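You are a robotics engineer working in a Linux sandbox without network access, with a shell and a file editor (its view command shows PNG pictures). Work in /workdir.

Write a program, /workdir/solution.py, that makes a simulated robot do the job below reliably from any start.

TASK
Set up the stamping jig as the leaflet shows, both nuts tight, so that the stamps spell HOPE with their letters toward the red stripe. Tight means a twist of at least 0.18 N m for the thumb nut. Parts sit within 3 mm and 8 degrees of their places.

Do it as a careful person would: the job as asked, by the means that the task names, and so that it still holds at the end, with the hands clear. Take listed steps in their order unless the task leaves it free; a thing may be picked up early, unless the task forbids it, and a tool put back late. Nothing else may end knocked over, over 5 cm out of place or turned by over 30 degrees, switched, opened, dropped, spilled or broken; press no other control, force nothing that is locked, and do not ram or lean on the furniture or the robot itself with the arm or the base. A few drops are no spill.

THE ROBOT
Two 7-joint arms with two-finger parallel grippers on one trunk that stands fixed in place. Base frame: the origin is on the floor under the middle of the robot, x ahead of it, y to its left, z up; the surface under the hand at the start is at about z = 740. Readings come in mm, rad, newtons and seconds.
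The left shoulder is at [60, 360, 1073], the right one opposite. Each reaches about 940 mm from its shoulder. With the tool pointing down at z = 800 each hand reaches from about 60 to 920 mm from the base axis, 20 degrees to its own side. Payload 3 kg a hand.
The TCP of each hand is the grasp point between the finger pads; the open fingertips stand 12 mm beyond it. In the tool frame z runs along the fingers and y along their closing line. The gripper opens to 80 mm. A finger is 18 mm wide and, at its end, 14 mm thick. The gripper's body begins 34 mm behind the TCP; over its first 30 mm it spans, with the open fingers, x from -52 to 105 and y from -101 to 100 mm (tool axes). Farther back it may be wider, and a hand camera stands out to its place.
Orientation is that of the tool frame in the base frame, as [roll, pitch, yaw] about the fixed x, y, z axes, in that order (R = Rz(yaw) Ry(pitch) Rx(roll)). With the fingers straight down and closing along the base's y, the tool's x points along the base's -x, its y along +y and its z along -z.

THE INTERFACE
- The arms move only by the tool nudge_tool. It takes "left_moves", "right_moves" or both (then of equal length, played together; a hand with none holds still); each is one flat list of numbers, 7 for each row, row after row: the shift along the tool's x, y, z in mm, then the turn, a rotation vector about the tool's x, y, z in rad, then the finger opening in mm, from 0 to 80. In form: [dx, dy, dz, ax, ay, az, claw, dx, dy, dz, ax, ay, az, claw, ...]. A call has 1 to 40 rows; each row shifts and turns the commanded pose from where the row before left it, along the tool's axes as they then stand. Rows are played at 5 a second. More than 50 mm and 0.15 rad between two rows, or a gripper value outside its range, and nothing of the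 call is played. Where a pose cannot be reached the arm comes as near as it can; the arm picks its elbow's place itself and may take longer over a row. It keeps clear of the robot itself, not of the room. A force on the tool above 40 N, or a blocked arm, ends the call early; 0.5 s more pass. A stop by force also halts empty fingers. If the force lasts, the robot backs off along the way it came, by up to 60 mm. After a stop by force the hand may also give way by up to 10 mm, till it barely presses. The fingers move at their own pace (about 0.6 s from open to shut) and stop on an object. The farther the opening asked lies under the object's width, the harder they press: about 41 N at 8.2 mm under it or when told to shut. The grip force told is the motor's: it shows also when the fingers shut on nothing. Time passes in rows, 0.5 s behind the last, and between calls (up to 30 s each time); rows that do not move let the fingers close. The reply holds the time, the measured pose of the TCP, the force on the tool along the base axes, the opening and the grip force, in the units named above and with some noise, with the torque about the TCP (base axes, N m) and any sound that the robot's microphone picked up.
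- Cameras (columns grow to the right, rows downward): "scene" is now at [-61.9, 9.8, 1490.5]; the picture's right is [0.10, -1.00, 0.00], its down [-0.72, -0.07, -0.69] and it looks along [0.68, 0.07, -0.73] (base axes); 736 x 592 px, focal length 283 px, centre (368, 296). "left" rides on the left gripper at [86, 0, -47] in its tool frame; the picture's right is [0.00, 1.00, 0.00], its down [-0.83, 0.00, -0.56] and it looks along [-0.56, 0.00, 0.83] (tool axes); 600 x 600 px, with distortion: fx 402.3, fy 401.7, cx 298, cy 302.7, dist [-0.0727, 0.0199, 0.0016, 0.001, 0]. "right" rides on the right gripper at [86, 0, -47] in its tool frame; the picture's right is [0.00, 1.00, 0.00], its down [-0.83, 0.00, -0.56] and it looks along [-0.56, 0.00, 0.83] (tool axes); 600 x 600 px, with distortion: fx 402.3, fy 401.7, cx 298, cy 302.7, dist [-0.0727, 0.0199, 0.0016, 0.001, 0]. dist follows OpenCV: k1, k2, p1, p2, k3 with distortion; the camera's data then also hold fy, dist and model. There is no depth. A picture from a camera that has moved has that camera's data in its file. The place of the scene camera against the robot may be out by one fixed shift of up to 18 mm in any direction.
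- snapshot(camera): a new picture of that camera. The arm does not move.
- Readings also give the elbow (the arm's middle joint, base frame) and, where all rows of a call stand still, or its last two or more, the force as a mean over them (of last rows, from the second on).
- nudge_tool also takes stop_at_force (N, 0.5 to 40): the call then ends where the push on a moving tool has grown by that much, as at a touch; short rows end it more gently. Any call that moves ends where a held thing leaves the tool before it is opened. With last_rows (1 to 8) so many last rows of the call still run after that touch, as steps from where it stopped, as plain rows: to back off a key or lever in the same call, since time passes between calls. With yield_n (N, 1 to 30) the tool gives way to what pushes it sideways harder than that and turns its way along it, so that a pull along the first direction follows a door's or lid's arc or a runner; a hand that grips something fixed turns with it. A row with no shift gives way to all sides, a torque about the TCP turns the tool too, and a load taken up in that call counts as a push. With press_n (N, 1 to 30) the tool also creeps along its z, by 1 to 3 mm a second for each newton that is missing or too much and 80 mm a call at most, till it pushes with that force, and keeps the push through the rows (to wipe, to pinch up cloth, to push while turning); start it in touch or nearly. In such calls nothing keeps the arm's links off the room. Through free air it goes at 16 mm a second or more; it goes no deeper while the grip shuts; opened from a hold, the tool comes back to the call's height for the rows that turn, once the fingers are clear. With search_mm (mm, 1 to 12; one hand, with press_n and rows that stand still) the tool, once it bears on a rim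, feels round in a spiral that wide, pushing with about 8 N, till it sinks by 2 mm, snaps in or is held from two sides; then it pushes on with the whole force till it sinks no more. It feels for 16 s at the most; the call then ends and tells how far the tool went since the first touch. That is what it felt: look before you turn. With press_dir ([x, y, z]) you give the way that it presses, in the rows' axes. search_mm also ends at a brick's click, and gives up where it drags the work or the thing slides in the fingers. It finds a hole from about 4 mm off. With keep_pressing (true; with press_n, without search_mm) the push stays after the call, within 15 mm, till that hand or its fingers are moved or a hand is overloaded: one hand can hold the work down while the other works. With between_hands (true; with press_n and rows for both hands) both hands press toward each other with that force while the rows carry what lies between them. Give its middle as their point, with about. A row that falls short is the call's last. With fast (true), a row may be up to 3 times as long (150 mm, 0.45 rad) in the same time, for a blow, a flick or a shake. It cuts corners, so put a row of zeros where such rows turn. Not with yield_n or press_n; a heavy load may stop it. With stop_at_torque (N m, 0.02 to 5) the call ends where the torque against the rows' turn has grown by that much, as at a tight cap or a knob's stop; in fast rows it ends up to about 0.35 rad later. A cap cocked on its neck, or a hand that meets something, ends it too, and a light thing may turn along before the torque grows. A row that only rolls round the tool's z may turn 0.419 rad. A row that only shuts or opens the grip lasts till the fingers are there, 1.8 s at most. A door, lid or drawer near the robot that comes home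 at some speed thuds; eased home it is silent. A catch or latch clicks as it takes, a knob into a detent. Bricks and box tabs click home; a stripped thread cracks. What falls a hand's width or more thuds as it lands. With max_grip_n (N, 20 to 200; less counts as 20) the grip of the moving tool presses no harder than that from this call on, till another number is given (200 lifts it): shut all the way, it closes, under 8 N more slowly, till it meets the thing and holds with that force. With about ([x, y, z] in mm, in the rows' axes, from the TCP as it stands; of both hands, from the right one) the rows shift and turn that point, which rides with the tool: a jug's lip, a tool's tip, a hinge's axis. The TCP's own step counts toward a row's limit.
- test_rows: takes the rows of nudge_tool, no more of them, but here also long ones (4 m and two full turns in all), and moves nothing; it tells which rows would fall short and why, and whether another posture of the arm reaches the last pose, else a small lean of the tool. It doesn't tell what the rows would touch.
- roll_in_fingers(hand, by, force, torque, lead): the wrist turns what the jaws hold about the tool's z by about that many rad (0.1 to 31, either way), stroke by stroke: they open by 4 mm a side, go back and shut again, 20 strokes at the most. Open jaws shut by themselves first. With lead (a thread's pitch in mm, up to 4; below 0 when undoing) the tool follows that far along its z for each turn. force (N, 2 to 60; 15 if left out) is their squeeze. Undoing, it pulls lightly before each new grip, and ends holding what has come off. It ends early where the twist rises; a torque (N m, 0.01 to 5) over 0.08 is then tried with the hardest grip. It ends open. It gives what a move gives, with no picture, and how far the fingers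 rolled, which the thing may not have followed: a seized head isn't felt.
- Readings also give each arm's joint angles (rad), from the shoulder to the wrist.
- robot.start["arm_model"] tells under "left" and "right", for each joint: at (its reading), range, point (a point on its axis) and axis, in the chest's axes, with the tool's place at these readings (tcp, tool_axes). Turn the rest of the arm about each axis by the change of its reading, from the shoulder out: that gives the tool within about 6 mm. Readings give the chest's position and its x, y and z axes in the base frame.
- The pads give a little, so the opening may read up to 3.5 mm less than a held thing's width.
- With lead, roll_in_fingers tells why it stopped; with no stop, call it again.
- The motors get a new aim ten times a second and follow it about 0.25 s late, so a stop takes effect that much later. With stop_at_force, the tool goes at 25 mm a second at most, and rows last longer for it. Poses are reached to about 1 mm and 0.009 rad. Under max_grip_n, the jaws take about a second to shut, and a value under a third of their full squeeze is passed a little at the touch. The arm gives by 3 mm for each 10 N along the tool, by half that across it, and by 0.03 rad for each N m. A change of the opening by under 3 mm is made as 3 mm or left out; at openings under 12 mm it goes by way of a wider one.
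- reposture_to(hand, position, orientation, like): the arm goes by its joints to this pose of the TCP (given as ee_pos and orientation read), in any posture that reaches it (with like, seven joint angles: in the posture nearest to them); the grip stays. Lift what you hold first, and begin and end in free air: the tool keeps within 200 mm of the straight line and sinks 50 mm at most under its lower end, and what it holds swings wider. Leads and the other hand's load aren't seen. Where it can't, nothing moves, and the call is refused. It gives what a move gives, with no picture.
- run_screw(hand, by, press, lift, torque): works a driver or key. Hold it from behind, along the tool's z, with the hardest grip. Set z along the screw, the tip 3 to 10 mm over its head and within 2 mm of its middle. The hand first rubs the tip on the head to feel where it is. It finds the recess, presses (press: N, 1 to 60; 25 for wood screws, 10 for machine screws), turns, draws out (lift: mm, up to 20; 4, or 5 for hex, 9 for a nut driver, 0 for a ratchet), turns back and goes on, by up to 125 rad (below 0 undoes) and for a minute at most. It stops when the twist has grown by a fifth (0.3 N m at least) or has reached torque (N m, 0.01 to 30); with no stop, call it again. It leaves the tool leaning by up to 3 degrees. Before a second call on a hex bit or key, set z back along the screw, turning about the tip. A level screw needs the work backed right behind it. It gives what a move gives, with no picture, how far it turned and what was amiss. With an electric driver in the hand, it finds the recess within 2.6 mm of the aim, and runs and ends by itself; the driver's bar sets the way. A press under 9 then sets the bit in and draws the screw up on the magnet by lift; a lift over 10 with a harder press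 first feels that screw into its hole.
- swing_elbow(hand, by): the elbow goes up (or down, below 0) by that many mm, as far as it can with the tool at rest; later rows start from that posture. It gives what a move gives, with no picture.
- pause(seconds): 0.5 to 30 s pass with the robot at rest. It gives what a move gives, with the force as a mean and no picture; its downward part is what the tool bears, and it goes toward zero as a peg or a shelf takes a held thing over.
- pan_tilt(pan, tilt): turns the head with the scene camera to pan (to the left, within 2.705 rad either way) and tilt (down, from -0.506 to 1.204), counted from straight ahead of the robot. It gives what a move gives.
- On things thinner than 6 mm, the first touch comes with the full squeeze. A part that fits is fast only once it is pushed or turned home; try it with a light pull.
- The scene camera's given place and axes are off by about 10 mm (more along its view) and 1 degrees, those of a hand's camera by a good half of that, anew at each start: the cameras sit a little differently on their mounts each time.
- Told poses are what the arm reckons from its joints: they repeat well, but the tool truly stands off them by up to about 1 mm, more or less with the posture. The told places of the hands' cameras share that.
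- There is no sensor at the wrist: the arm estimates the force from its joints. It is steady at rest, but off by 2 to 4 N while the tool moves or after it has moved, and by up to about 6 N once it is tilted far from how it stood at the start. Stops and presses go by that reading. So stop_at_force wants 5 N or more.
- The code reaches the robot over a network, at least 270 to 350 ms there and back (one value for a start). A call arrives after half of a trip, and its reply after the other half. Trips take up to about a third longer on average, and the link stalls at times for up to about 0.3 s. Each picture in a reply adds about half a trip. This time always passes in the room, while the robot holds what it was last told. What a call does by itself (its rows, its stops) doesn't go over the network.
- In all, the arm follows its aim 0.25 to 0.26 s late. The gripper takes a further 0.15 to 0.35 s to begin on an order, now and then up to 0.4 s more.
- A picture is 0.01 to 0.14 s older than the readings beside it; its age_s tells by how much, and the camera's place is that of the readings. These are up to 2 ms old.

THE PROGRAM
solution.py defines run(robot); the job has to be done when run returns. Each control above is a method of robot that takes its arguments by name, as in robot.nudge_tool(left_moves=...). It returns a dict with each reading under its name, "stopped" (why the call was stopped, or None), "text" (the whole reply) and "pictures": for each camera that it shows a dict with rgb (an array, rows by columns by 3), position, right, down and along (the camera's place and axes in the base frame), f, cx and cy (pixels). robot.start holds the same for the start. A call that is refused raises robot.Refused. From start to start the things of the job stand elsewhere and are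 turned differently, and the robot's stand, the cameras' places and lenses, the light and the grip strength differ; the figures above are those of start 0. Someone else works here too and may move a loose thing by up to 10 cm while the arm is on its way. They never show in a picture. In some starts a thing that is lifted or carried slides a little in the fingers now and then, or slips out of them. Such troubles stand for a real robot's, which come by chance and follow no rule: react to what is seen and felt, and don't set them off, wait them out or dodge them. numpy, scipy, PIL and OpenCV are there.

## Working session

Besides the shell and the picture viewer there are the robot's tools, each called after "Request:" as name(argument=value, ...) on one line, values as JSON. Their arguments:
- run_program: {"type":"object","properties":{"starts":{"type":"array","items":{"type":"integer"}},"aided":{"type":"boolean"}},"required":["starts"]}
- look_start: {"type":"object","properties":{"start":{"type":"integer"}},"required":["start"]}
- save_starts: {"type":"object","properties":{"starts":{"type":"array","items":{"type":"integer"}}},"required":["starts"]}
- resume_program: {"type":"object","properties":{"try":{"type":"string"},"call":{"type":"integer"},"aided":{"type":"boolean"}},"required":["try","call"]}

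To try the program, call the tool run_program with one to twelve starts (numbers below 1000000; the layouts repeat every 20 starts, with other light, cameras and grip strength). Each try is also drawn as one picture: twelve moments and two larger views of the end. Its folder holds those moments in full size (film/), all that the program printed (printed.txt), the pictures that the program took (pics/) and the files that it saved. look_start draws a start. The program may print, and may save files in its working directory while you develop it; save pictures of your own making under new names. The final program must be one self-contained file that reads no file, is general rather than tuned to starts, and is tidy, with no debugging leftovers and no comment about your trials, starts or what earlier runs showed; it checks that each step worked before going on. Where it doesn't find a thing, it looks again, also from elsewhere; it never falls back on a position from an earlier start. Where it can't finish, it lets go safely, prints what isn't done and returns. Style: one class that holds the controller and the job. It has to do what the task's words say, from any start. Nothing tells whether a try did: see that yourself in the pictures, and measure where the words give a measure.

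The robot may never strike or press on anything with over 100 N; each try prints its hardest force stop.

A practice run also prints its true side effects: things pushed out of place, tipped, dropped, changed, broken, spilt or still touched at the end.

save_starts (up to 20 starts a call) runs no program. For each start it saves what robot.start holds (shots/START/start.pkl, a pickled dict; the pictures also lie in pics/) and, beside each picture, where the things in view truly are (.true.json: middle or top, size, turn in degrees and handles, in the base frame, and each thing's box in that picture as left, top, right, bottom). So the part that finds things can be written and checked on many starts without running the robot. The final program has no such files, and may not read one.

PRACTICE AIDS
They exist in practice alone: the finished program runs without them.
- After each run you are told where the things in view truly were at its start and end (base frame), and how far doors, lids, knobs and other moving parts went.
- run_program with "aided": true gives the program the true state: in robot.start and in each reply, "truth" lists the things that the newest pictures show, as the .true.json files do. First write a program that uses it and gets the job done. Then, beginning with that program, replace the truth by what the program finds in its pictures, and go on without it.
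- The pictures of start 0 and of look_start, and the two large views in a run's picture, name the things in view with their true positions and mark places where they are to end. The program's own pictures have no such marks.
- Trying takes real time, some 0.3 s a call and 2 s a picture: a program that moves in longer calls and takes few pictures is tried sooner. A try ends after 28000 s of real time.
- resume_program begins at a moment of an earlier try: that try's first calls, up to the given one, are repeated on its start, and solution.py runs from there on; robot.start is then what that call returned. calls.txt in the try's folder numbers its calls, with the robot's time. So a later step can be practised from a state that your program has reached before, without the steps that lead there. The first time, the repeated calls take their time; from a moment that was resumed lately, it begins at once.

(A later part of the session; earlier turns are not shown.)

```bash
                break
        roll(4, TIGHT)
        self.grip(hand, 44.0)
        self.rise(hand, HOVER)
        self.settle(hand, around(HOVER), 3.0)
        view = self.look(hand)
        self.follow_jig(view)
        pose, found = refine(edges_of(nut), [self.screened(view, nut)], self.pose_of(nut), (0.3, 0.3, 4, 1e-3, 1e-3, 1e-3),
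                             (12, 8, 5, 3, 2, 2))
        if found > KINDS["nut"].sure:
            nut.pose = shift(0, y, (inverse(self.jig) @ pose)[2, 3])
        elif not reply["stopped"]:
            self.lose(nut, "is not on its stud")
        if nut.pose[2, 3] > NUT_HOME_Z + 2.5:
            raise RuntimeError("the nut is not yet down on the guide")
        nut.pose, nut.tight = shift(0, y, NUT_HOME_Z), True

    def mount_stamp(self):
        """Brings the next stamp a step nearer to its socket: one that fell is stood up in the rack first."""
        stamps = {part.letter: part for part in self.parts if part.kind == "stamp"}
        for letter in WORD:
            if letter not in stamps:
                return self.find_stamp(letter)
        stamp = min(self.loose("stamp"), key=lambda stamp: (lean(stamp.pose) < 0.5, WORD.index(stamp.letter)))
        free = [seat for seat in RACK_SEATS[::-1]
                if all(length(place(seat) - place(other.pose)) > 15 for other in stamps.values() if other is not stamp)]
        if lean(stamp.pose) > 0.5:
            seats = [seat @ turn(z=QUARTER) for seat in free]
            if not self.move(stamp, ["right"], [STAMP_ASLANT], seats):
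                self.move_aside(stamp, STAMP_LYING, lambda laid: self.choose_grasp(laid, ["right"], [STAMP_ASLANT], seats[:1]))
            elif not self.find_label(stamp):
                self.lose(stamp, "has not stayed in the rack")
        elif not self.mount_part(stamp, RIGHT_FIRST, [SOCKET_SEATS[WORD.index(stamp.letter)]]):
            turned = [seat @ turn(z=side * QUARTER) for side in (1, -1) for seat in free]
            if not self.move(stamp, ["right"], from_above("stamp"), turned):
                self.lose(stamp, "cannot be reached")

    def inspect(self):
        """Checks from the side of the red stripe that the stamps stand in their sockets and spell the word."""
        view = self.look_at("right", (0, 0, 80), 0, -0.2, 190)
        self.follow_jig(view)
        for stamp in self.seated("stamp"):
            self.confirm(stamp, view)
        letters, match = read_letters(view, [self.jig @ seat for seat in SOCKET_SEATS], WORD)
        if "".join(letters) != WORD or match < 0.4:
            self.parts = [part for part in self.parts if part.kind != "stamp"]
            raise RuntimeError("the stamps do not spell the word")
        self.inspected = True

    def left_to_do(self):
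        """What is not done yet, in the leaflet's order, each with its next step."""
        slack = [nut for nut in self.seated("nut") if not nut.tight]
        tasks = [(not self.prepared, "find the things", self.prepare),
                 (not self.seated("plate"), "lay the plate over the studs", lambda: self.mount_bar("plate")),
                 (not self.seated("guide"), "set the guide on the plate", lambda: self.mount_bar("guide")),
                 (slack, "tighten a nut", lambda: self.tighten(slack[0])),
                 (len(self.seated("nut")) < len(STUDS), "screw on a nut", self.start_nut),
                 (len(self.seated("stamp")) < len(WORD), "set the stamps", self.mount_stamp),
                 (not self.inspected, "check the word", self.inspect)]
        return [(name, step) for due, name, step in tasks if due]

    def attempt(self, step):
        """Does a step; tells whether it worked."""
        try:
            step()
        except (RuntimeError, self.robot.Refused) as why:
            print(why)
            return False
        return True

    def run(self):
        setbacks = 0
        for _ in range(MOST_STEPS):
            if not self.left_to_do() or setbacks >= MOST_SETBACKS:
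                break
            setbacks += not self.attempt(self.left_to_do()[0][1])
            if self.held:
                self.attempt(self.put_back)
        for hand in SIDE:
            self.attempt(lambda: self.park(hand))
        names = [name for name, _ in self.left_to_do()]
        print("Not done: " + ", ".join(names) if names else f"The jig is set up and spells {WORD}.")
E
python - <<'E'
s=open('/workdir/src/p2_models.py').read()
s=s.replace("PAD, WRIST, FOREARM_REACH = 7.0, 207.0, 719.0","PAD, WRIST, WRIST_OFFSET, WRIST_MIDDLE, FOREARM_REACH = 7.0, 207.0, 88.0, 0.95, 719.0")
s=s.replace('''tight=False, hand=None, grip=None)
''','''tight=False, hand=None, grip=None)


def from_above(kind):
    return [FROM_ABOVE[kind], dict(FROM_ABOVE[kind], opposite=True)]


def edges_of(part):
    return STAMP if part.kind == "stamp" and lean(part.pose) > 0.5 else KINDS[part.kind].edges


def levelled(kind, pose):
    """A pose without the slight lean that is only an error of measuring."""
    if lean(pose) > (0.15 if kind == "nut" else 0.06):
        return pose
    return shift(*place(pose)) @ turn(z=0 if kind == "nut" else heading(pose))


def squared(kind, grip):
    """A part's pose in the tool's frame after the closing fingers have centred and squared it."""
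    across = grip[1, :3] * ((1, 1, 0) if kind == "nut" else (1, 0, 0))
    swing = np.cross(grip[:3, :3] @ across / length(across), (0, 1, 0))
    grip = shift(z=PAD) @ turn(*swing) @ shift(z=-PAD) @ grip
    return shift(y=-grip[1, 3]) @ grip


def behind_leaflet(leaflet, point):
    x, y, _ = apply(inverse(leaflet), point) if leaflet is not None else (-1, 0, 0)
    return x > 0 and abs(y) < 330
''')
s=s.replace('''def from_above(kind):
    return [FROM_ABOVE[kind], dict(FROM_ABOVE[kind], opposite=True)]''','''def from_above(kind):
    return [dict(FROM_ABOVE[kind], facing=side) for side in (1, -1)]''')
s+='''

def read_letters(view, stamps, word):
    """Shares the word's letters out among stamps; also tells how well they match."""
    matches = {letter: [letter_match(view, stamp, letter) for stamp in stamps] for letter in word}
    totals = {order: np.mean([matches[letter][index] for index, letter in enumerate(order)]) for order in permutations(word)}
    return max(totals.items(), key=lambda item: item[1])


def head_colour(view, stamp):
    points = apply(stamp, corners([(-3, 0, 3), (-3, 0, 3), [0]]))
    return tint(np.median(sample(view.soft, project(view, points)), axis=0))
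'''
open('/workdir/src/p2_models.py','w').write(s)
E
```

```text
(no output)
```

```bash
cd /workdir && ls && wc -l src/* && cat src/p1_geom.py
```

```text
__pycache__
base.py
build.sh
c1.npy
cal.pkl
data.py
e1.py
e2.py
e3.py
e4.py
exp.py
geo.py
keep
layouts.pkl
lg.sh
mklay.py
mock.py
mont.py
o.txt
pics
rp.py
runs
shots
sm.py
solution.py
src
start0
t1.py
t10.py
t11.py
t12.py
t13.py
t14.py
t2.py
t3.py
t4.py
t5.py
t6.py
t7.py
t8.py
t9.py
v
x1.txt
x2.txt
   71 src/dev.py
  151 src/motion0.py
  315 src/p1_geom.py
  277 src/p2_models.py
  742 src/p3_job.py
 1556 total
"""Sets up the stamping jig: plate, guide, two thumb nuts, then the stamps that spell the word.

Lengths are in mm, angles in rad, and a pose is a 4 x 4 matrix. The jig's frame lies on the
board under the middle of the jig, with x pointing away from the red stripe and z up. A loose
part's frame lies in the middle of its top face, with y along its length.
"""
from itertools import combinations, permutations, product
from types import SimpleNamespace

import cv2
import numpy as np
from scipy.ndimage import gaussian_filter1d, maximum_filter
from scipy.spatial.transform import Rotation

QUARTER = np.pi / 2
GAMMA = 2.2
SIDE = {"left": 1, "right": -1}
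inverse = np.linalg.inv
length = np.linalg.norm


# ---------------------------------------------------------------- geometry

def shift(x=0.0, y=0.0, z=0.0):
    pose = np.eye(4)
    pose[:3, 3] = x, y, z
    return pose


def turn(x=0.0, y=0.0, z=0.0):
    pose = np.eye(4)
    pose[:3, :3] = cv2.Rodrigues(np.array([x, y, z], float))[0]
    return pose


def nudged(pose, change):
    """The pose, shifted along and turned about its own axes."""
    return pose @ shift(*change[:3]) @ turn(*change[3:6])


def place(pose):
    return pose[:3, 3]


def apply(pose, points):
    return np.asarray(points, float) @ pose[:3, :3].T + pose[:3, 3]


def twist(pose):
    return Rotation.from_matrix(pose[:3, :3]).as_rotvec()


def heading(pose):
    return np.arctan2(-pose[0, 1], pose[1, 1])


def lean(pose):
    return np.arccos(min(1.0, abs(pose[2, 2])))


def wrap(angle):
    return (angle + np.pi) % (2 * np.pi) - np.pi


def hand_axes(yaw, tilt=0.0, roll=0.0):
    """Fingers down; at yaw 0 the camera is on the robot's side, and a tilt raises the camera."""
    return turn(z=yaw) @ turn(y=tilt) @ turn(x=roll) @ turn(y=np.pi)


def corners(box):
    return np.array(list(product(*box)), float)


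def depth_outside(box, points):
    """Distance of points from a box, below zero inside it."""
    low, high = np.transpose(box)
    out = np.maximum(low - points, points - high)
    return length(np.maximum(out, 0), axis=-1) + np.minimum(out.max(-1), 0)


WIRE = np.array([point for point in corners([np.linspace(-1, 1, 21)] * 3) if (abs(point) == 1).sum() > 1])


def solid(pose, box):
    """A box as the pose of its middle and its half sizes."""
    return pose @ shift(*np.mean(box, 1)), np.ptp(box, axis=1) / 2


def least_gap(pose, movers, obstacles):
    """The least distance, up to 50, between solids that ride on a pose and fixed ones."""
    (poses, halves), (others, sizes) = (map(np.array, zip(*group)) for group in (movers, obstacles))
    between = (inverse(others) @ pose)[:, None] @ poses
    spans = (abs(between[..., :3, :3]) @ halves[..., None])[..., 0] + sizes[:, None]
    bounds, gap = (abs(between[..., :3, 3]) - spans).max(-1), 50.0
    for other, mover in zip(*np.unravel_index(bounds.argsort(None), bounds.shape)):
        if bounds[other, mover] >= gap:
            break
        into = between[other, mover]
        gap = min(gap, depth_outside(np.outer(sizes[other], (-1, 1)), apply(into, WIRE * halves[mover])).min(),
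                  depth_outside(np.outer(halves[mover], (-1, 1)), apply(inverse(into), WIRE * sizes[other])).min())
    return gap


# ---------------------------------------------------------------- shapes
# A shape lists points on a thing's edges, each as [point, direction of the edge, normal of its face].

def edge(start, end, normal=(0, 0, 1), pitch=4.0):
    start, along = np.array(start, float), np.subtract(end, start)
    shares = np.linspace(0, 1, max(2, round(length(along) / pitch)) + 2)[1:-1]
    return np.array([[start + share * along, along / length(along), normal] for share in shares])


def rectangle(x, y, z, half_x, half_y, pitch=4.0):
    ring = [(x + a * half_x, y + b * half_y, z) for a, b in [(1, 1), (-1, 1), (-1, -1), (1, -1), (1, 1)]]
    return np.vstack([edge(start, end, pitch=pitch) for start, end in zip(ring, ring[1:])])


def circle(y, z, radius, count):
    angles = np.arange(count) * 2 * np.pi / count
    return np.array([[(radius * c, y + radius * s, z), (-s, c, 0), (0, 0, 1)]
                     for c, s in zip(np.cos(angles), np.sin(angles))])


def carried(pose, shape):
    return shape @ pose[:3, :3].T + np.outer((1, 0, 0), place(pose))


# ---------------------------------------------------------------- pictures

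def read_picture(picture):
    axes = np.transpose([picture["right"], picture["down"], picture["along"]])
    eye = shift(*picture["position"]) @ turn(*Rotation.from_matrix(axes).as_rotvec())
    lens = np.array([[picture["f"], 0, picture["cx"]], [0, picture.get("fy", picture["f"]), picture["cy"]], [0, 0, 1]])
    image = cv2.GaussianBlur(picture["rgb"].astype(np.float32) ** GAMMA, (0, 0), 0.7) ** (1 / GAMMA)
    frame = np.pad(np.ones(np.subtract(image.shape[:2], 12), np.uint8), 6)
    return SimpleNamespace(eye=eye, lens=lens, warp=np.array(picture.get("dist", np.zeros(5)), float), image=image,
                           soft=cv2.GaussianBlur(image, (0, 0), 1.0), frame=frame, open=frame)


def to_pixels(view, points):
    """Pixels of points that are given in the camera's frame."""
    x, y = np.moveaxis(points[..., :2] / np.maximum(points[..., 2:], 1), -1, 0)
    k1, k2, p1, p2, k3 = view.warp
    r2 = np.minimum(x * x + y * y, 3)
    gain = 1 + r2 * (k1 + r2 * (k2 + r2 * k3))
    bent = [x * gain + 2 * p1 * x * y + p2 * (r2 + 2 * x * x), y * gain + p1 * (r2 + 2 * y * y) + 2 * p2 * x * y]
    return np.stack(bent, -1) * np.diag(view.lens)[:2] + view.lens[:2, 2]


def project(view, points):
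    return to_pixels(view, apply(inverse(view.eye), points))


def sample(image, pixels):
    """The image's values at pixels; zero outside it."""
    flat = pixels.reshape(-1, 2).astype(np.float32)
    grid = np.resize(flat, (len(flat) // 1000 + 1, 1000, 2))
    values = cv2.remap(image, grid, None, cv2.INTER_LINEAR).reshape(-1, *image.shape[2:])
    return values[:len(flat)].reshape(pixels.shape[:-1] + image.shape[2:])


def covered(view, solids, margin):
    """A copy of a view in which solids hide what lies behind them."""
    view = SimpleNamespace(**{**vars(view), "open": view.open.copy()})
    for pose, half in solids:
        hull = cv2.convexHull(np.clip(project(view, apply(pose, WIRE * half)), -3000, 3000).astype(np.int32))
        cv2.fillConvexPoly(view.open, hull, 0)
        cv2.polylines(view.open, [hull], True, 0, 2 * margin + 1)
    return view


def in_view(view, points):
    return sample(view.open, project(view, points)) > 0


def plan_view(view, pose, span_x, span_y, pitch):
    """The picture laid flat on the x-y plane of a pose: points, their colours and which are in view."""
    x, y = np.meshgrid(np.arange(*span_x, pitch), np.arange(*span_y, pitch), indexing="ij")
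    points = apply(pose, np.stack([x, y, 0 * x], -1))
    return points, sample(view.image, project(view, points)), in_view(view, points)


def at_height(view, points, z):
    """Where the lines of sight through points meet a level plane."""
    rays = points - place(view.eye)
    return place(view.eye) + rays * (z - view.eye[2, 3]) / rays[..., 2:]


def warmth(colours):
    return np.log((colours[..., 0] + 10) / (colours[..., 2] + 10))


def tint(colours):
    """Colours without their brightness."""
    return colours / (length(colours, axis=-1, keepdims=True) + 2)


def tint_match(colours, wanted):
    return np.exp(-(length(tint(colours) - wanted, axis=-1) / 0.11) ** 2).astype(np.float32)


def edge_pixels(view, shapes):
    """Pixels of edge points given in the camera's frame, the directions across them, and which can be seen."""
    points, along, normals = np.moveaxis(shapes, -2, 0)
    pixels = to_pixels(view, points)
    across = (to_pixels(view, points + 0.1 * along) - pixels)[..., ::-1] * (1, -1)
    across /= length(across, axis=-1, keepdims=True) + 1e-9
    facing = (points * normals).sum(-1) < -0.15 * length(points, axis=-1)
    return pixels, across, facing & (sample(view.open, pixels) > 0)


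def find_edges(view, shape, reach):
    """The picture's edges within reach (pixels) of a shape given in the camera's frame."""
    pixels, across, seen = edge_pixels(view, shape)
    steps = np.arange(-reach - 2, reach + 2.01, 0.25)
    lines = pixels[:, None] + steps[:, None] * across[:, None]
    along = across[:, None, ::-1] * (1, -1)
    light = np.mean([sample(view.image, lines + side * along) ** GAMMA for side in (-1, 0, 1)], axis=0)
    slope = 4 * length(gaussian_filter1d(light, 2.5, axis=1, order=1), axis=2)
    level = length(light, axis=2) + 40 ** GAMMA
    peaks = (slope >= np.roll(slope, 1, 1)) & (slope > np.roll(slope, -1, 1)) & (abs(steps) < reach)
    merit = peaks * np.sqrt(slope / level) * np.exp(-0.5 * (steps / reach) ** 2)
    best, index = np.clip(merit.argmax(1), 1, len(steps) - 2), np.arange(len(shape))
    before, peak, after = (slope[index, best + side] for side in (-1, 0, 1))
    offset = steps[best] + 0.25 * np.clip((before - after) / (2 * (before - 2 * peak + after) - 1e-6), -1, 1)
    weight = seen * merit.any(1) * np.clip((peak / level[index, best] - 0.03) / 0.07, 0, 1)
    return pixels + offset[:, None] * across, across, weight, seen


def fit(shape, views, posing, spread, reaches):
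    """Fits a shape to the edges in pictures.

    posing(values) gives the shape's pose in each camera's frame; the values start at zero and are
    expected within spread. Each camera may also stand a little off its told place. Returns the
    values and the share of the edge points in view that were found where they should be.
    """
    def poses(trial):
        offsets = 0.15 * trial[len(spread):].reshape(-1, 3)
        return [shift(*offset) @ pose for offset, pose in zip(offsets, posing(trial[:len(spread)] * spread))]

    def misses(trial):
        drawn = [to_pixels(view, apply(pose, shape[:, 0])) for view, pose in zip(views, poses(trial))]
        return ((np.concatenate(drawn) - pixels) * across).sum(1)

    state = np.zeros(len(spread) + 3 * len(views))
    free = np.eye(len(state))[:len(state) if len(views) > 1 else len(spread)]
    for reach in reaches:
        found = [find_edges(view, carried(pose, shape), reach) for view, pose in zip(views, poses(state))]
        pixels, across, weight, seen = (np.concatenate(part) for part in zip(*found))
        miss = misses(state)
        slopes = np.transpose([(misses(state + 1e-3 * unit) - miss) / 1e-3 for unit in free]) @ free
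        step = np.zeros(len(state))
        for scale in np.geomspace(reach, max(0.5, reach / 4), 8):
            weighted = slopes.T * weight / (1 + ((miss + slopes @ step) / scale) ** 2) / max(1, scale) ** 2
            step = -np.linalg.solve(weighted @ slopes + np.eye(len(state)), weighted @ miss + state)
        state += step
    hits = weight * (abs(misses(state)) < 1.3)
    return state[:len(spread)] * spread, hits.sum() / max(seen.sum(), 0.15 * len(shape))


def refine(shape, views, pose, spread, reaches=(6, 4, 3, 2, 2)):
    """The pose that fits best near a given one, and the share of the edges found."""
    change, found = fit(shape, views, lambda values: [inverse(view.eye) @ nudged(pose, values) for view in views],
                        np.array(spread, float), reaches)
    return nudged(pose, change), found


def edge_merit(shape, views, poses, width):
    """For each of many poses, how strongly the pictures change across the shape's edges."""
    total, count = 0.0, 0.0
    for view in views:
        local = inverse(view.eye) @ np.asarray(poses)
        shapes = np.einsum("hij,nkj->hnki", local[:, :3, :3], shape)
        shapes[:, :, 0] += local[:, None, :3, 3]
        pixels, across, seen = edge_pixels(view, shapes)
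        one, other = (sample(view.soft, pixels + side * width * across) for side in (1, -1))
        contrast = length(one - other, axis=-1) / (length(one + other, axis=-1) / 2 + 60)
        total, count = total + (seen * np.tanh(contrast / 0.2)).sum(1), count + seen.sum(1)
    return total / np.maximum(count, 0.2 * len(shape) * len(views))


def climb(merit, spread, first=400, rounds=8):
    """Looks for the values, within about spread of zero, with the most merit. Returns both."""
    dice = np.random.default_rng(0)
    spread = np.array(spread, float)
    trials = dice.uniform(-1, 1, (first, len(spread))) * spread
    merits = merit(trials)
    for scale in first ** (-1 / len(spread)) * np.geomspace(1, 0.15, rounds):
        best = np.argsort(-merits)[:12]
        fresh = np.repeat(trials[best], 12, 0) + dice.normal(size=(144, len(spread))) * spread * scale
        trials, merits = np.vstack([trials[best], fresh]), np.concatenate([merits[best], merit(fresh)])
    return trials[merits.argmax()], merits.max()


def painted(patches):
    """Points and their colours on level patches, of which each hides the earlier ones."""
    points, colours = np.zeros((0, 3)), np.zeros((0, 3))
    for (x, y), z, pitch, colour in patches:
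        free = depth_outside([x, y], points[:, :2]) > 2
        fresh = corners([np.linspace(low + 3, high - 3, 2 + int((high - low) / step))
                         for (low, high), step in zip((x, y), pitch)] + [[z]])
        points, colours = np.vstack([points[free], fresh]), np.vstack([colours[free], [colour] * len(fresh)])
    return points, colours


def likeness(view, paint, poses):
    """For each of many poses in the camera's frame, how well the picture's colours follow painted points."""
    pixels = to_pixels(view, paint[0] @ poses[:, :3, :3].transpose(0, 2, 1) + poses[:, None, :3, 3])
    seen = (sample(view.open, pixels) > 0)[..., None]
    count = seen.sum(1, keepdims=True) + 1e-3
    one, other = (seen * (logs - (seen * logs).sum(1, keepdims=True) / count)
                  for logs in (np.log(sample(view.image, pixels) + 15), np.log(paint[1] + 15)))
    one, other = (logs - 0.5 * logs.mean(2, keepdims=True) for logs in (one, other))
    match = (one * other).sum((1, 2)) / np.sqrt((one * one).sum((1, 2)) * (other * other).sum((1, 2)) + 1e-6)
    return match * np.minimum(1, count.ravel() / (0.4 * len(paint[0])))
```

```bash
cd /workdir && cat src/p2_models.py
```

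```text
# ---------------------------------------------------------------- the things

STUDS = (60, -60)
SOCKETS = (30, 10, -10, -30)
RACK_SLOTS = (-125, -165, -205, -245)
TABLE_Z, ANVIL_Z, STUD_Z = -9.0, 27.8, 57.0

LABEL = rectangle(-64, 0, 0.1, 8, 55)
STRIPE = np.vstack([edge((-25.8, -79.5, 20), (-25.8, 79.5, 20)),
                    *[edge((-35, y, 20), (-25.8, y, 20), pitch=1.5) for y in (-79.5, 79.5)]])
MARKS = np.vstack([LABEL, STRIPE, rectangle(30, 0, 0, 110, 280, 16)])
ANVIL = rectangle(0, 0, ANVIL_Z, 8.9, 72)
WOOD, WHITE, BLACK = (150, 120, 70), (150, 150, 145), (15, 15, 15)
JIG_PAINT = painted([([(-115, 160), (-315, 315)], TABLE_Z, (22, 30), WOOD),
                     ([(-80, 140), (-280, 280)], 0, (30, 30), (60, 35, 22)),
                     ([(-72, -56), (-55, 55)], 0, (20, 10), (130, 120, 95)),
                     ([(-35, 35), (-85, 85)], 19, (12, 14), BLACK),
                     ([(-36, -26), (-80, 80)], 20, (20, 7), (160, 30, 20)),
                     ([(-9, 9), (-72, 72)], ANVIL_Z, (20, 10), (110, 110, 110))])
FLOORS = [[(-600, 900), (-900, 900), (-100, TABLE_Z)], [(-80, 140), (-280, 280), (TABLE_Z, 0)]]
FIXTURES = [[(50, 80), (-265, -105), (0, 22)], [(-36, 35), (-85, 85), (0, 20)], [(-9, 9), (-72, 72), (0, ANVIL_Z)],
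            *[[(-3, 3), (y - 3, y + 3), (0, STUD_Z)] for y in STUDS],
            *[[(-37, -13), (y - 6, y + 6), (0, 10)] for y in (145, 235)]]
RACK_HOLES = [(55, 75), (-265, -105), (21, 22)]

LEAFLET_SLOPE = turn(y=np.radians(-70))
LEAFLET = [(-10, 288), (-218, 218), (-60, 7)]
LEAFLET_FACE = apply(LEAFLET_SLOPE, corners([(5, 12, 20), np.linspace(-204, 204, 50), [0]]))
LEAFLET_AROUND = np.vstack([corners([(-7, -14), np.linspace(-225, 225, 50), [0]]),
                            corners([(0, 8, 16), (-245, -232, -219, 219, 232, 245), [0]])])

HAND = [solid(np.eye(4), box) for box in [
    [(-19, 19), (-102, 102), (-50, -34)], [(-31, 31), (-102, 102), (-126, -50)], [(-53, -26), (-19, 19), (-85, -42)],
    [(72, 112), (-20, 20), (-84, -38)], [(25, 85), (-12, 12), (-90, -60)], [(-55, 55), (-55, 55), (-300, -126)]]]
FINGER = [[(-9, 9), (0, 14), (-6, 12)], [(-10.5, 10.5), (0, 20), (-20, -6)], [(-10.5, 10.5), (0, 27), (-34, -20)]]
PAD, WRIST, WRIST_OFFSET, WRIST_MIDDLE, FOREARM_REACH = 7.0, 207.0, 88.0, 0.95, 719.0


def fingers(opening, tool=np.eye(4)):
    return [solid(tool @ turn(z=side) @ shift(y=opening / 2), box) for side in (0, np.pi) for box in FINGER]


def square_bar(top, bottom, pitch, half=5.9, end=5.9):
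    """The long edges and the lower end of a stretch of a stamp."""
    side = np.vstack([*[edge((-half, y * half, top), (-end, y * end, bottom), (-1, 0, 0), pitch) for y in (-1, 1)],
                      edge((-end, -end, bottom), (-end, end, bottom), (-1, 0, 0), 1.5)])
    return np.vstack([carried(turn(z=k * QUARTER), side) for k in range(4)])


LETTER_FACE = shift(-6.1, 0, -13.5) @ turn(y=-QUARTER)
STAMP_HEAD = np.vstack([rectangle(0, 0, 0, 5.6, 5.6, 1.5), square_bar(0, -27.8, 2)])
STAMP = np.vstack([STAMP_HEAD, square_bar(-28, -63.8, 4), square_bar(-63.8, -72, 2, end=3.5)])
NUT_HOLE, NUT_FOOT = circle(0, 0, 3.38, 24), circle(0, -13.2, 12.85, 32)
NUT_FOOT[:, 2] = np.cross(NUT_FOOT[:, 1], (0, 0, 1))
ROUND_HOLES = np.vstack([circle(y, 0, 3.45, 16) for y in STUDS])
SQUARE_HOLES = np.vstack([rectangle(0, y, 0, 6.45, 6.45, 2.5) for y in SOCKETS])
# sure: the share of the edges that proves a part is there. keys: the points that must meet their mates.
# way_in: the part's travel from there to its seat. slack: how far above its seat it may be let go.
# probe: the steps, along and across the pads, in which it is tried round its seat.
KINDS = {
    "plate": SimpleNamespace(
        box=[(-13, 13), (-70, 70), (-1.5, 0)], edges=np.vstack([rectangle(0, 0, 0, 13, 70), ROUND_HOLES]), sure=0.55,
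        keys=[(0, y, 0) for y in STUDS], way_in=29.5, slack=2.5, probe=(0.8, 0.8)),
    "guide": SimpleNamespace(
        box=[(-13, 13), (-72, 72), (-20, 0)], edges=np.vstack([rectangle(0, 0, 0, 13, 72), ROUND_HOLES, SQUARE_HOLES]),
        sure=0.55, keys=[(0, y, -20) for y in STUDS], way_in=28.0, slack=2.5, probe=(0.8, 0.8)),
    "nut": SimpleNamespace(
        box=[(-13, 13), (-13, 13), (-14, 0)], edges=np.vstack([circle(0, -0.8, 12.85, 48), NUT_HOLE, NUT_FOOT]),
        sure=0.45, keys=[(0, 0, -14)], way_in=2.0, slack=3.5, probe=(1.2, 0.9)),
    "stamp": SimpleNamespace(
        box=[(-6, 6), (-6, 6), (-72, 0)], edges=STAMP_HEAD,
        sure=0.35, keys=[(0, -6, -72), (0, 6, -72)], way_in=22.0, slack=9.0, probe=(3.5, 1.5)),
}
CLOSE_EDGES = {"nut": np.vstack([circle(0, 0, 12.2, 48), NUT_HOLE, NUT_FOOT]), "stamp": STAMP}
SEATS = {"plate": shift(z=ANVIL_Z + 1.5), "guide": shift(z=ANVIL_Z + 21.5)}
SOCKET_SEATS = [shift(0, y, ANVIL_Z + 73.5) for y in SOCKETS]
RACK_SEATS = [shift(65, y, 72) for y in RACK_SLOTS]
NUT_START_Z, NUT_HOME_Z, PITCH = 69.0, ANVIL_Z + 35.5, 1.0

# A way to grasp gives, in the part's frame, the least, the best and the greatest value of what may be chosen:
# the hand's yaw, tilt and roll, the place of the pads' middle (along, height, aside) and the fingers' play.
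ANY_YAW, SLIGHT_TILT = (-np.pi, 0, np.pi), (-0.5, 0, 0.5)
FROM_ABOVE = {"plate": dict(tilt=SLIGHT_TILT, along=(-30, 0, 30), height=(-1, -1, 5.5)),
              "guide": dict(tilt=SLIGHT_TILT, along=(-30, 0, 30), height=(-9, -9, -1)),
              "stamp": dict(tilt=SLIGHT_TILT, height=(-13, -13, -8))}
NUT_UPRIGHT = dict(yaw=ANY_YAW, height=(-5.5, -5.5, -2))
NUT_ANYHOW = dict(yaw=ANY_YAW, tilt=(-1.1, 0, 1.1), roll=(-0.5, 0, 0.5), height=(-5.5, -5.5, -1), aside=(-4, 0, 4))
# A lying stamp has its y axis up. Taken aslant by its head it can be stood up; else it is taken from above and moved.
STAMP_ASLANT = dict(facing=-1, tilt=(-0.98, -0.87, -0.8), along=(4, 4.5, 6), height=(-18, -12, -10))
STAMP_LYING = [dict(facing=side, tilt=side * QUARTER + np.array((-0.6, 0, 0.6)), along=(0, 1, 6), height=(-58, -36, -10))
               for side in (1, -1)]
GRASP_COSTS = dict(yaw=0.05, tilt=2, roll=6, along=0.05, height=0.08, aside=0.2, play=0.06)


def new_part(kind, pose, found=0.0, letter=None):
    return SimpleNamespace(kind=kind, pose=pose, found=found, letter=letter, seated=False, tight=False, hand=None, grip=None)


def from_above(kind):
    return [dict(FROM_ABOVE[kind], facing=side) for side in (1, -1)]


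def edges_of(part):
    return STAMP if part.kind == "stamp" and lean(part.pose) > 0.5 else KINDS[part.kind].edges


def levelled(kind, pose):
    """A pose without the slight lean that is only an error of measuring."""
    if lean(pose) > (0.15 if kind == "nut" else 0.06):
        return pose
    return shift(*place(pose)) @ turn(z=0 if kind == "nut" else heading(pose))


def squared(kind, grip):
    """A part's pose in the tool's frame after the closing fingers have centred and squared it."""
    across = grip[1, :3] * ((1, 1, 0) if kind == "nut" else (1, 0, 0))
    swing = np.cross(grip[:3, :3] @ across / length(across), (0, 1, 0))
    grip = shift(z=PAD) @ turn(*swing) @ shift(z=-PAD) @ grip
    return shift(y=-grip[1, 3]) @ grip


def behind_leaflet(leaflet, point):
    x, y, _ = apply(inverse(leaflet), point) if leaflet is not None else (-1, 0, 0)
    return x > 0 and abs(y) < 330


# ---------------------------------------------------------------- finding them

def dark_holes(view, plane):
    """Small dark spots in a bright face near a plane: their points on it, and the colour round each."""
    points, colours, seen = plan_view(view, plane, (-260, 290), (-440, 440), 0.8)
    bright = np.log(cv2.GaussianBlur(colours[..., :2].mean(-1), (0, 0), 1.0) + 10)
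    ring = np.round(circle(0, 0, 8, 12)[:, 0, :2]).astype(int)
    depth = np.min([np.roll(bright * seen, step, (0, 1)) for step in ring], axis=0) - bright
    depth = cv2.GaussianBlur(np.maximum(depth, 0) * seen, (0, 0), 1.5)
    spots = np.argwhere((depth > 0.12) & (depth == maximum_filter(depth, 11)))
    return [(points[i, j], np.median(colours[tuple(((ring + (i, j)) % bright.shape).T)], axis=0)) for i, j in spots]


def guess_nut(view, views, hole):
    def pose(values):
        return shift(*at_height(view, hole, hole[2] + values[0])) @ turn(*values[1:])

    values, _ = climb(lambda trials: edge_merit(KINDS["nut"].edges, views, [pose(t) for t in trials], 1.5),
                      (18, 0.75, 0.75), 300, 5)
    return pose(values)


def bar_pose(one, other, roll=0.0):
    along = (one - other) / length(one - other)
    return shift(*(one + other) / 2) @ turn(z=np.arctan2(-along[0], along[1])) @ turn(x=np.arcsin(along[2])) @ turn(y=roll)


def guess_bar(kind, view, views, one, other):
    """A plate or guide whose round holes lie on two lines of sight, if the edges speak for one."""
    z = view.eye[2, 3] + (one[2] - view.eye[2, 3]) * (STUDS[0] - STUDS[1]) / length(one - other)

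    def pose(values):
        return bar_pose(at_height(view, one, z + values[0] + values[1]), at_height(view, other, z + values[0] - values[1]), values[2])

    edges = KINDS[kind].edges
    if edge_merit(edges, [view], [pose((0, 0, 0))], 2)[0] > 0.45:
        return pose(climb(lambda trials: edge_merit(edges, views, [pose(t) for t in trials], 2), (10, 15, 0.4), 150, 4)[0])


def coloured_spots(views, jig, colour):
    """The places round the jig that show a colour in the most pictures, best first."""
    spans = np.arange(-220, 220, 4), np.arange(-440, 320, 4), np.arange(-3, 95, 6)
    points, votes, count = apply(jig, corners(spans)), 0, 1
    for view in views:
        pixels = project(view, points)
        votes = votes + sample(cv2.GaussianBlur(tint_match(view.soft, colour) * view.open, (0, 0), 4), pixels)
        count = count + sample(view.open, pixels)
    share = (votes / count).reshape([len(span) for span in spans])
    peaks = np.flatnonzero((share > 0.12) & (share == maximum_filter(share, (9, 9, 7))))
    return points[peaks[np.argsort(-share.flat[peaks])]]


def guess_stamp(views, head, colour):
    """A lying stamp, y axis up, whose coloured head is near a point."""
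    def pose(values):
        return shift(*head + values[:3]) @ turn(z=values[3]) @ turn(x=QUARTER + values[4]) @ shift(z=14)

    def merit(trials):
        poses = [pose(trial) for trial in trials]
        points = np.array([apply(tried, corners([(-3, 3), [0], (-2, -26, -33, -42)])) for tried in poses])
        match = [sample(image, project(view, points)) @ np.tile((1, 1, -1, -1), 2) / 4 for view, image in zip(views, matches)]
        return edge_merit(STAMP[::3], views, poses, 2) + 0.5 * np.mean(match, axis=0)

    matches = [tint_match(view.soft, colour) for view in views]
    return pose(climb(merit, (8, 8, 8, np.pi, 0.7), 2500, 10)[0])


def label_turn(views, stamp, colour):
    """The quarter turn about a stamp's length that brings its label to the front, by the face that lacks its colour."""
    def coloured(face):
        points = apply(face, corners([(-6, -3, 0, 3, 6), (-3, 0, 3), [0]]))
        matches = [tint_match(sample(view.image, project(view, points)), colour).mean() for view in views
                   if (inverse(face) @ view.eye)[2, 3] > 0.25 * length(place(view.eye) - place(face))]
        return np.mean(matches) if matches else 0.15

    return min((turn(z=k * QUARTER) for k in range(4)), key=lambda spin: coloured(stamp @ spin @ LETTER_FACE))


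def guess_leaflet(views, jig):
    """The leaflet's foot: where the table's warm colour gives way to pale card."""
    pale = []
    for view in views:
        table = apply(jig, JIG_PAINT[0][JIG_PAINT[0][:, 2] == TABLE_Z])
        wood = np.median(warmth(sample(view.image, project(view, table[in_view(view, table)]))))
        pale.append(np.clip((wood - warmth(view.image)) / 0.25 - 1.3, -1, 1).astype(np.float32) * view.open)
    points = np.vstack([LEAFLET_FACE, LEAFLET_AROUND])
    signs = np.where(np.arange(len(points)) < len(LEAFLET_FACE), 1, -1) / len(points)

    def pose(values):
        return jig @ shift(200 + values[0], values[1], TABLE_Z) @ turn(z=values[2])

    def merit(trials):
        placed = np.array([apply(pose(trial), points) for trial in trials])
        return np.mean([sample(image, project(view, placed)) @ signs for view, image in zip(views, pale)], axis=0)

    values, best = climb(merit, (70, 220, 0.3), 1200)
    return pose(values) if best > 0.15 else None


def guess_jig(view, around, spread, trials):
    def pose(values):
        return around @ shift(*values[:2]) @ turn(z=values[2])

    values, match = climb(lambda tried: likeness(view, JIG_PAINT, inverse(view.eye) @ np.array([pose(t) for t in tried])),
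                          spread, trials)
    return pose(values) if match > 0.6 else None


def hand_eye(views, jig):
    """From pictures of the bare jig: how the camera sits off its told place, the jig's pose, the share of edges found."""
    def merit(trials):
        jigs = np.array([jig @ shift(*trial[:2]) @ turn(z=trial[2]) for trial in trials])
        backs = np.array([shift(*-trial[3:]) for trial in trials])
        return sum(likeness(view, JIG_PAINT, backs @ inverse(view.eye) @ jigs) for view in views)

    rough, _ = climb(merit, (15, 15, 0.04, 12, 12, 20), 300)

    def solved(values):
        return nudged(shift(*rough[3:]), values), jig @ shift(*values[6:9] + (*rough[:2], 0)) @ turn(z=rough[2] + values[9])

    def posing(values):
        offset, pose = solved(values)
        return [inverse(view.eye @ offset) @ pose for view in views]

    values, found = fit(np.vstack([MARKS, ANVIL]), views, posing,
                        np.array([6, 6, 6, 0.015, 0.015, 0.015, 10, 10, 3, 0.03]), (10, 8, 6, 4, 3, 2, 2))
    return *solved(values), found


def letter_match(view, stamp, letter):
    """How much the label on a stamp's front looks like a letter."""
    _, colours, _ = plan_view(view, stamp @ LETTER_FACE, (-7, 7), (-4.75, 4.75), 0.25)
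    glyph = cv2.putText(np.zeros((140, 140), np.uint8), letter, (15, 120), cv2.FONT_HERSHEY_SIMPLEX, 4, 255, 12)
    left, top, width, height = cv2.boundingRect(glyph)
    glyph = cv2.resize(glyph[top:top + height, left:left + width], (25, 34), interpolation=cv2.INTER_AREA)
    glyph = cv2.GaussianBlur(np.pad(glyph, 3).astype(np.float32), (0, 0), 1.5)
    return cv2.matchTemplate(-colours[::-1, ::-1].mean(-1), glyph, cv2.TM_CCOEFF_NORMED).max()


def read_letters(view, stamps, word):
    """Shares the word's letters out among stamps; also tells how well they match."""
    matches = {letter: [letter_match(view, stamp, letter) for stamp in stamps] for letter in word}
    totals = {order: np.mean([matches[letter][index] for index, letter in enumerate(order)]) for order in permutations(word)}
    return max(totals.items(), key=lambda item: item[1])


def head_colour(view, stamp):
    points = apply(stamp, corners([(-3, 0, 3), (-3, 0, 3), [0]]))
    return tint(np.median(sample(view.soft, project(view, points)), axis=0))
```

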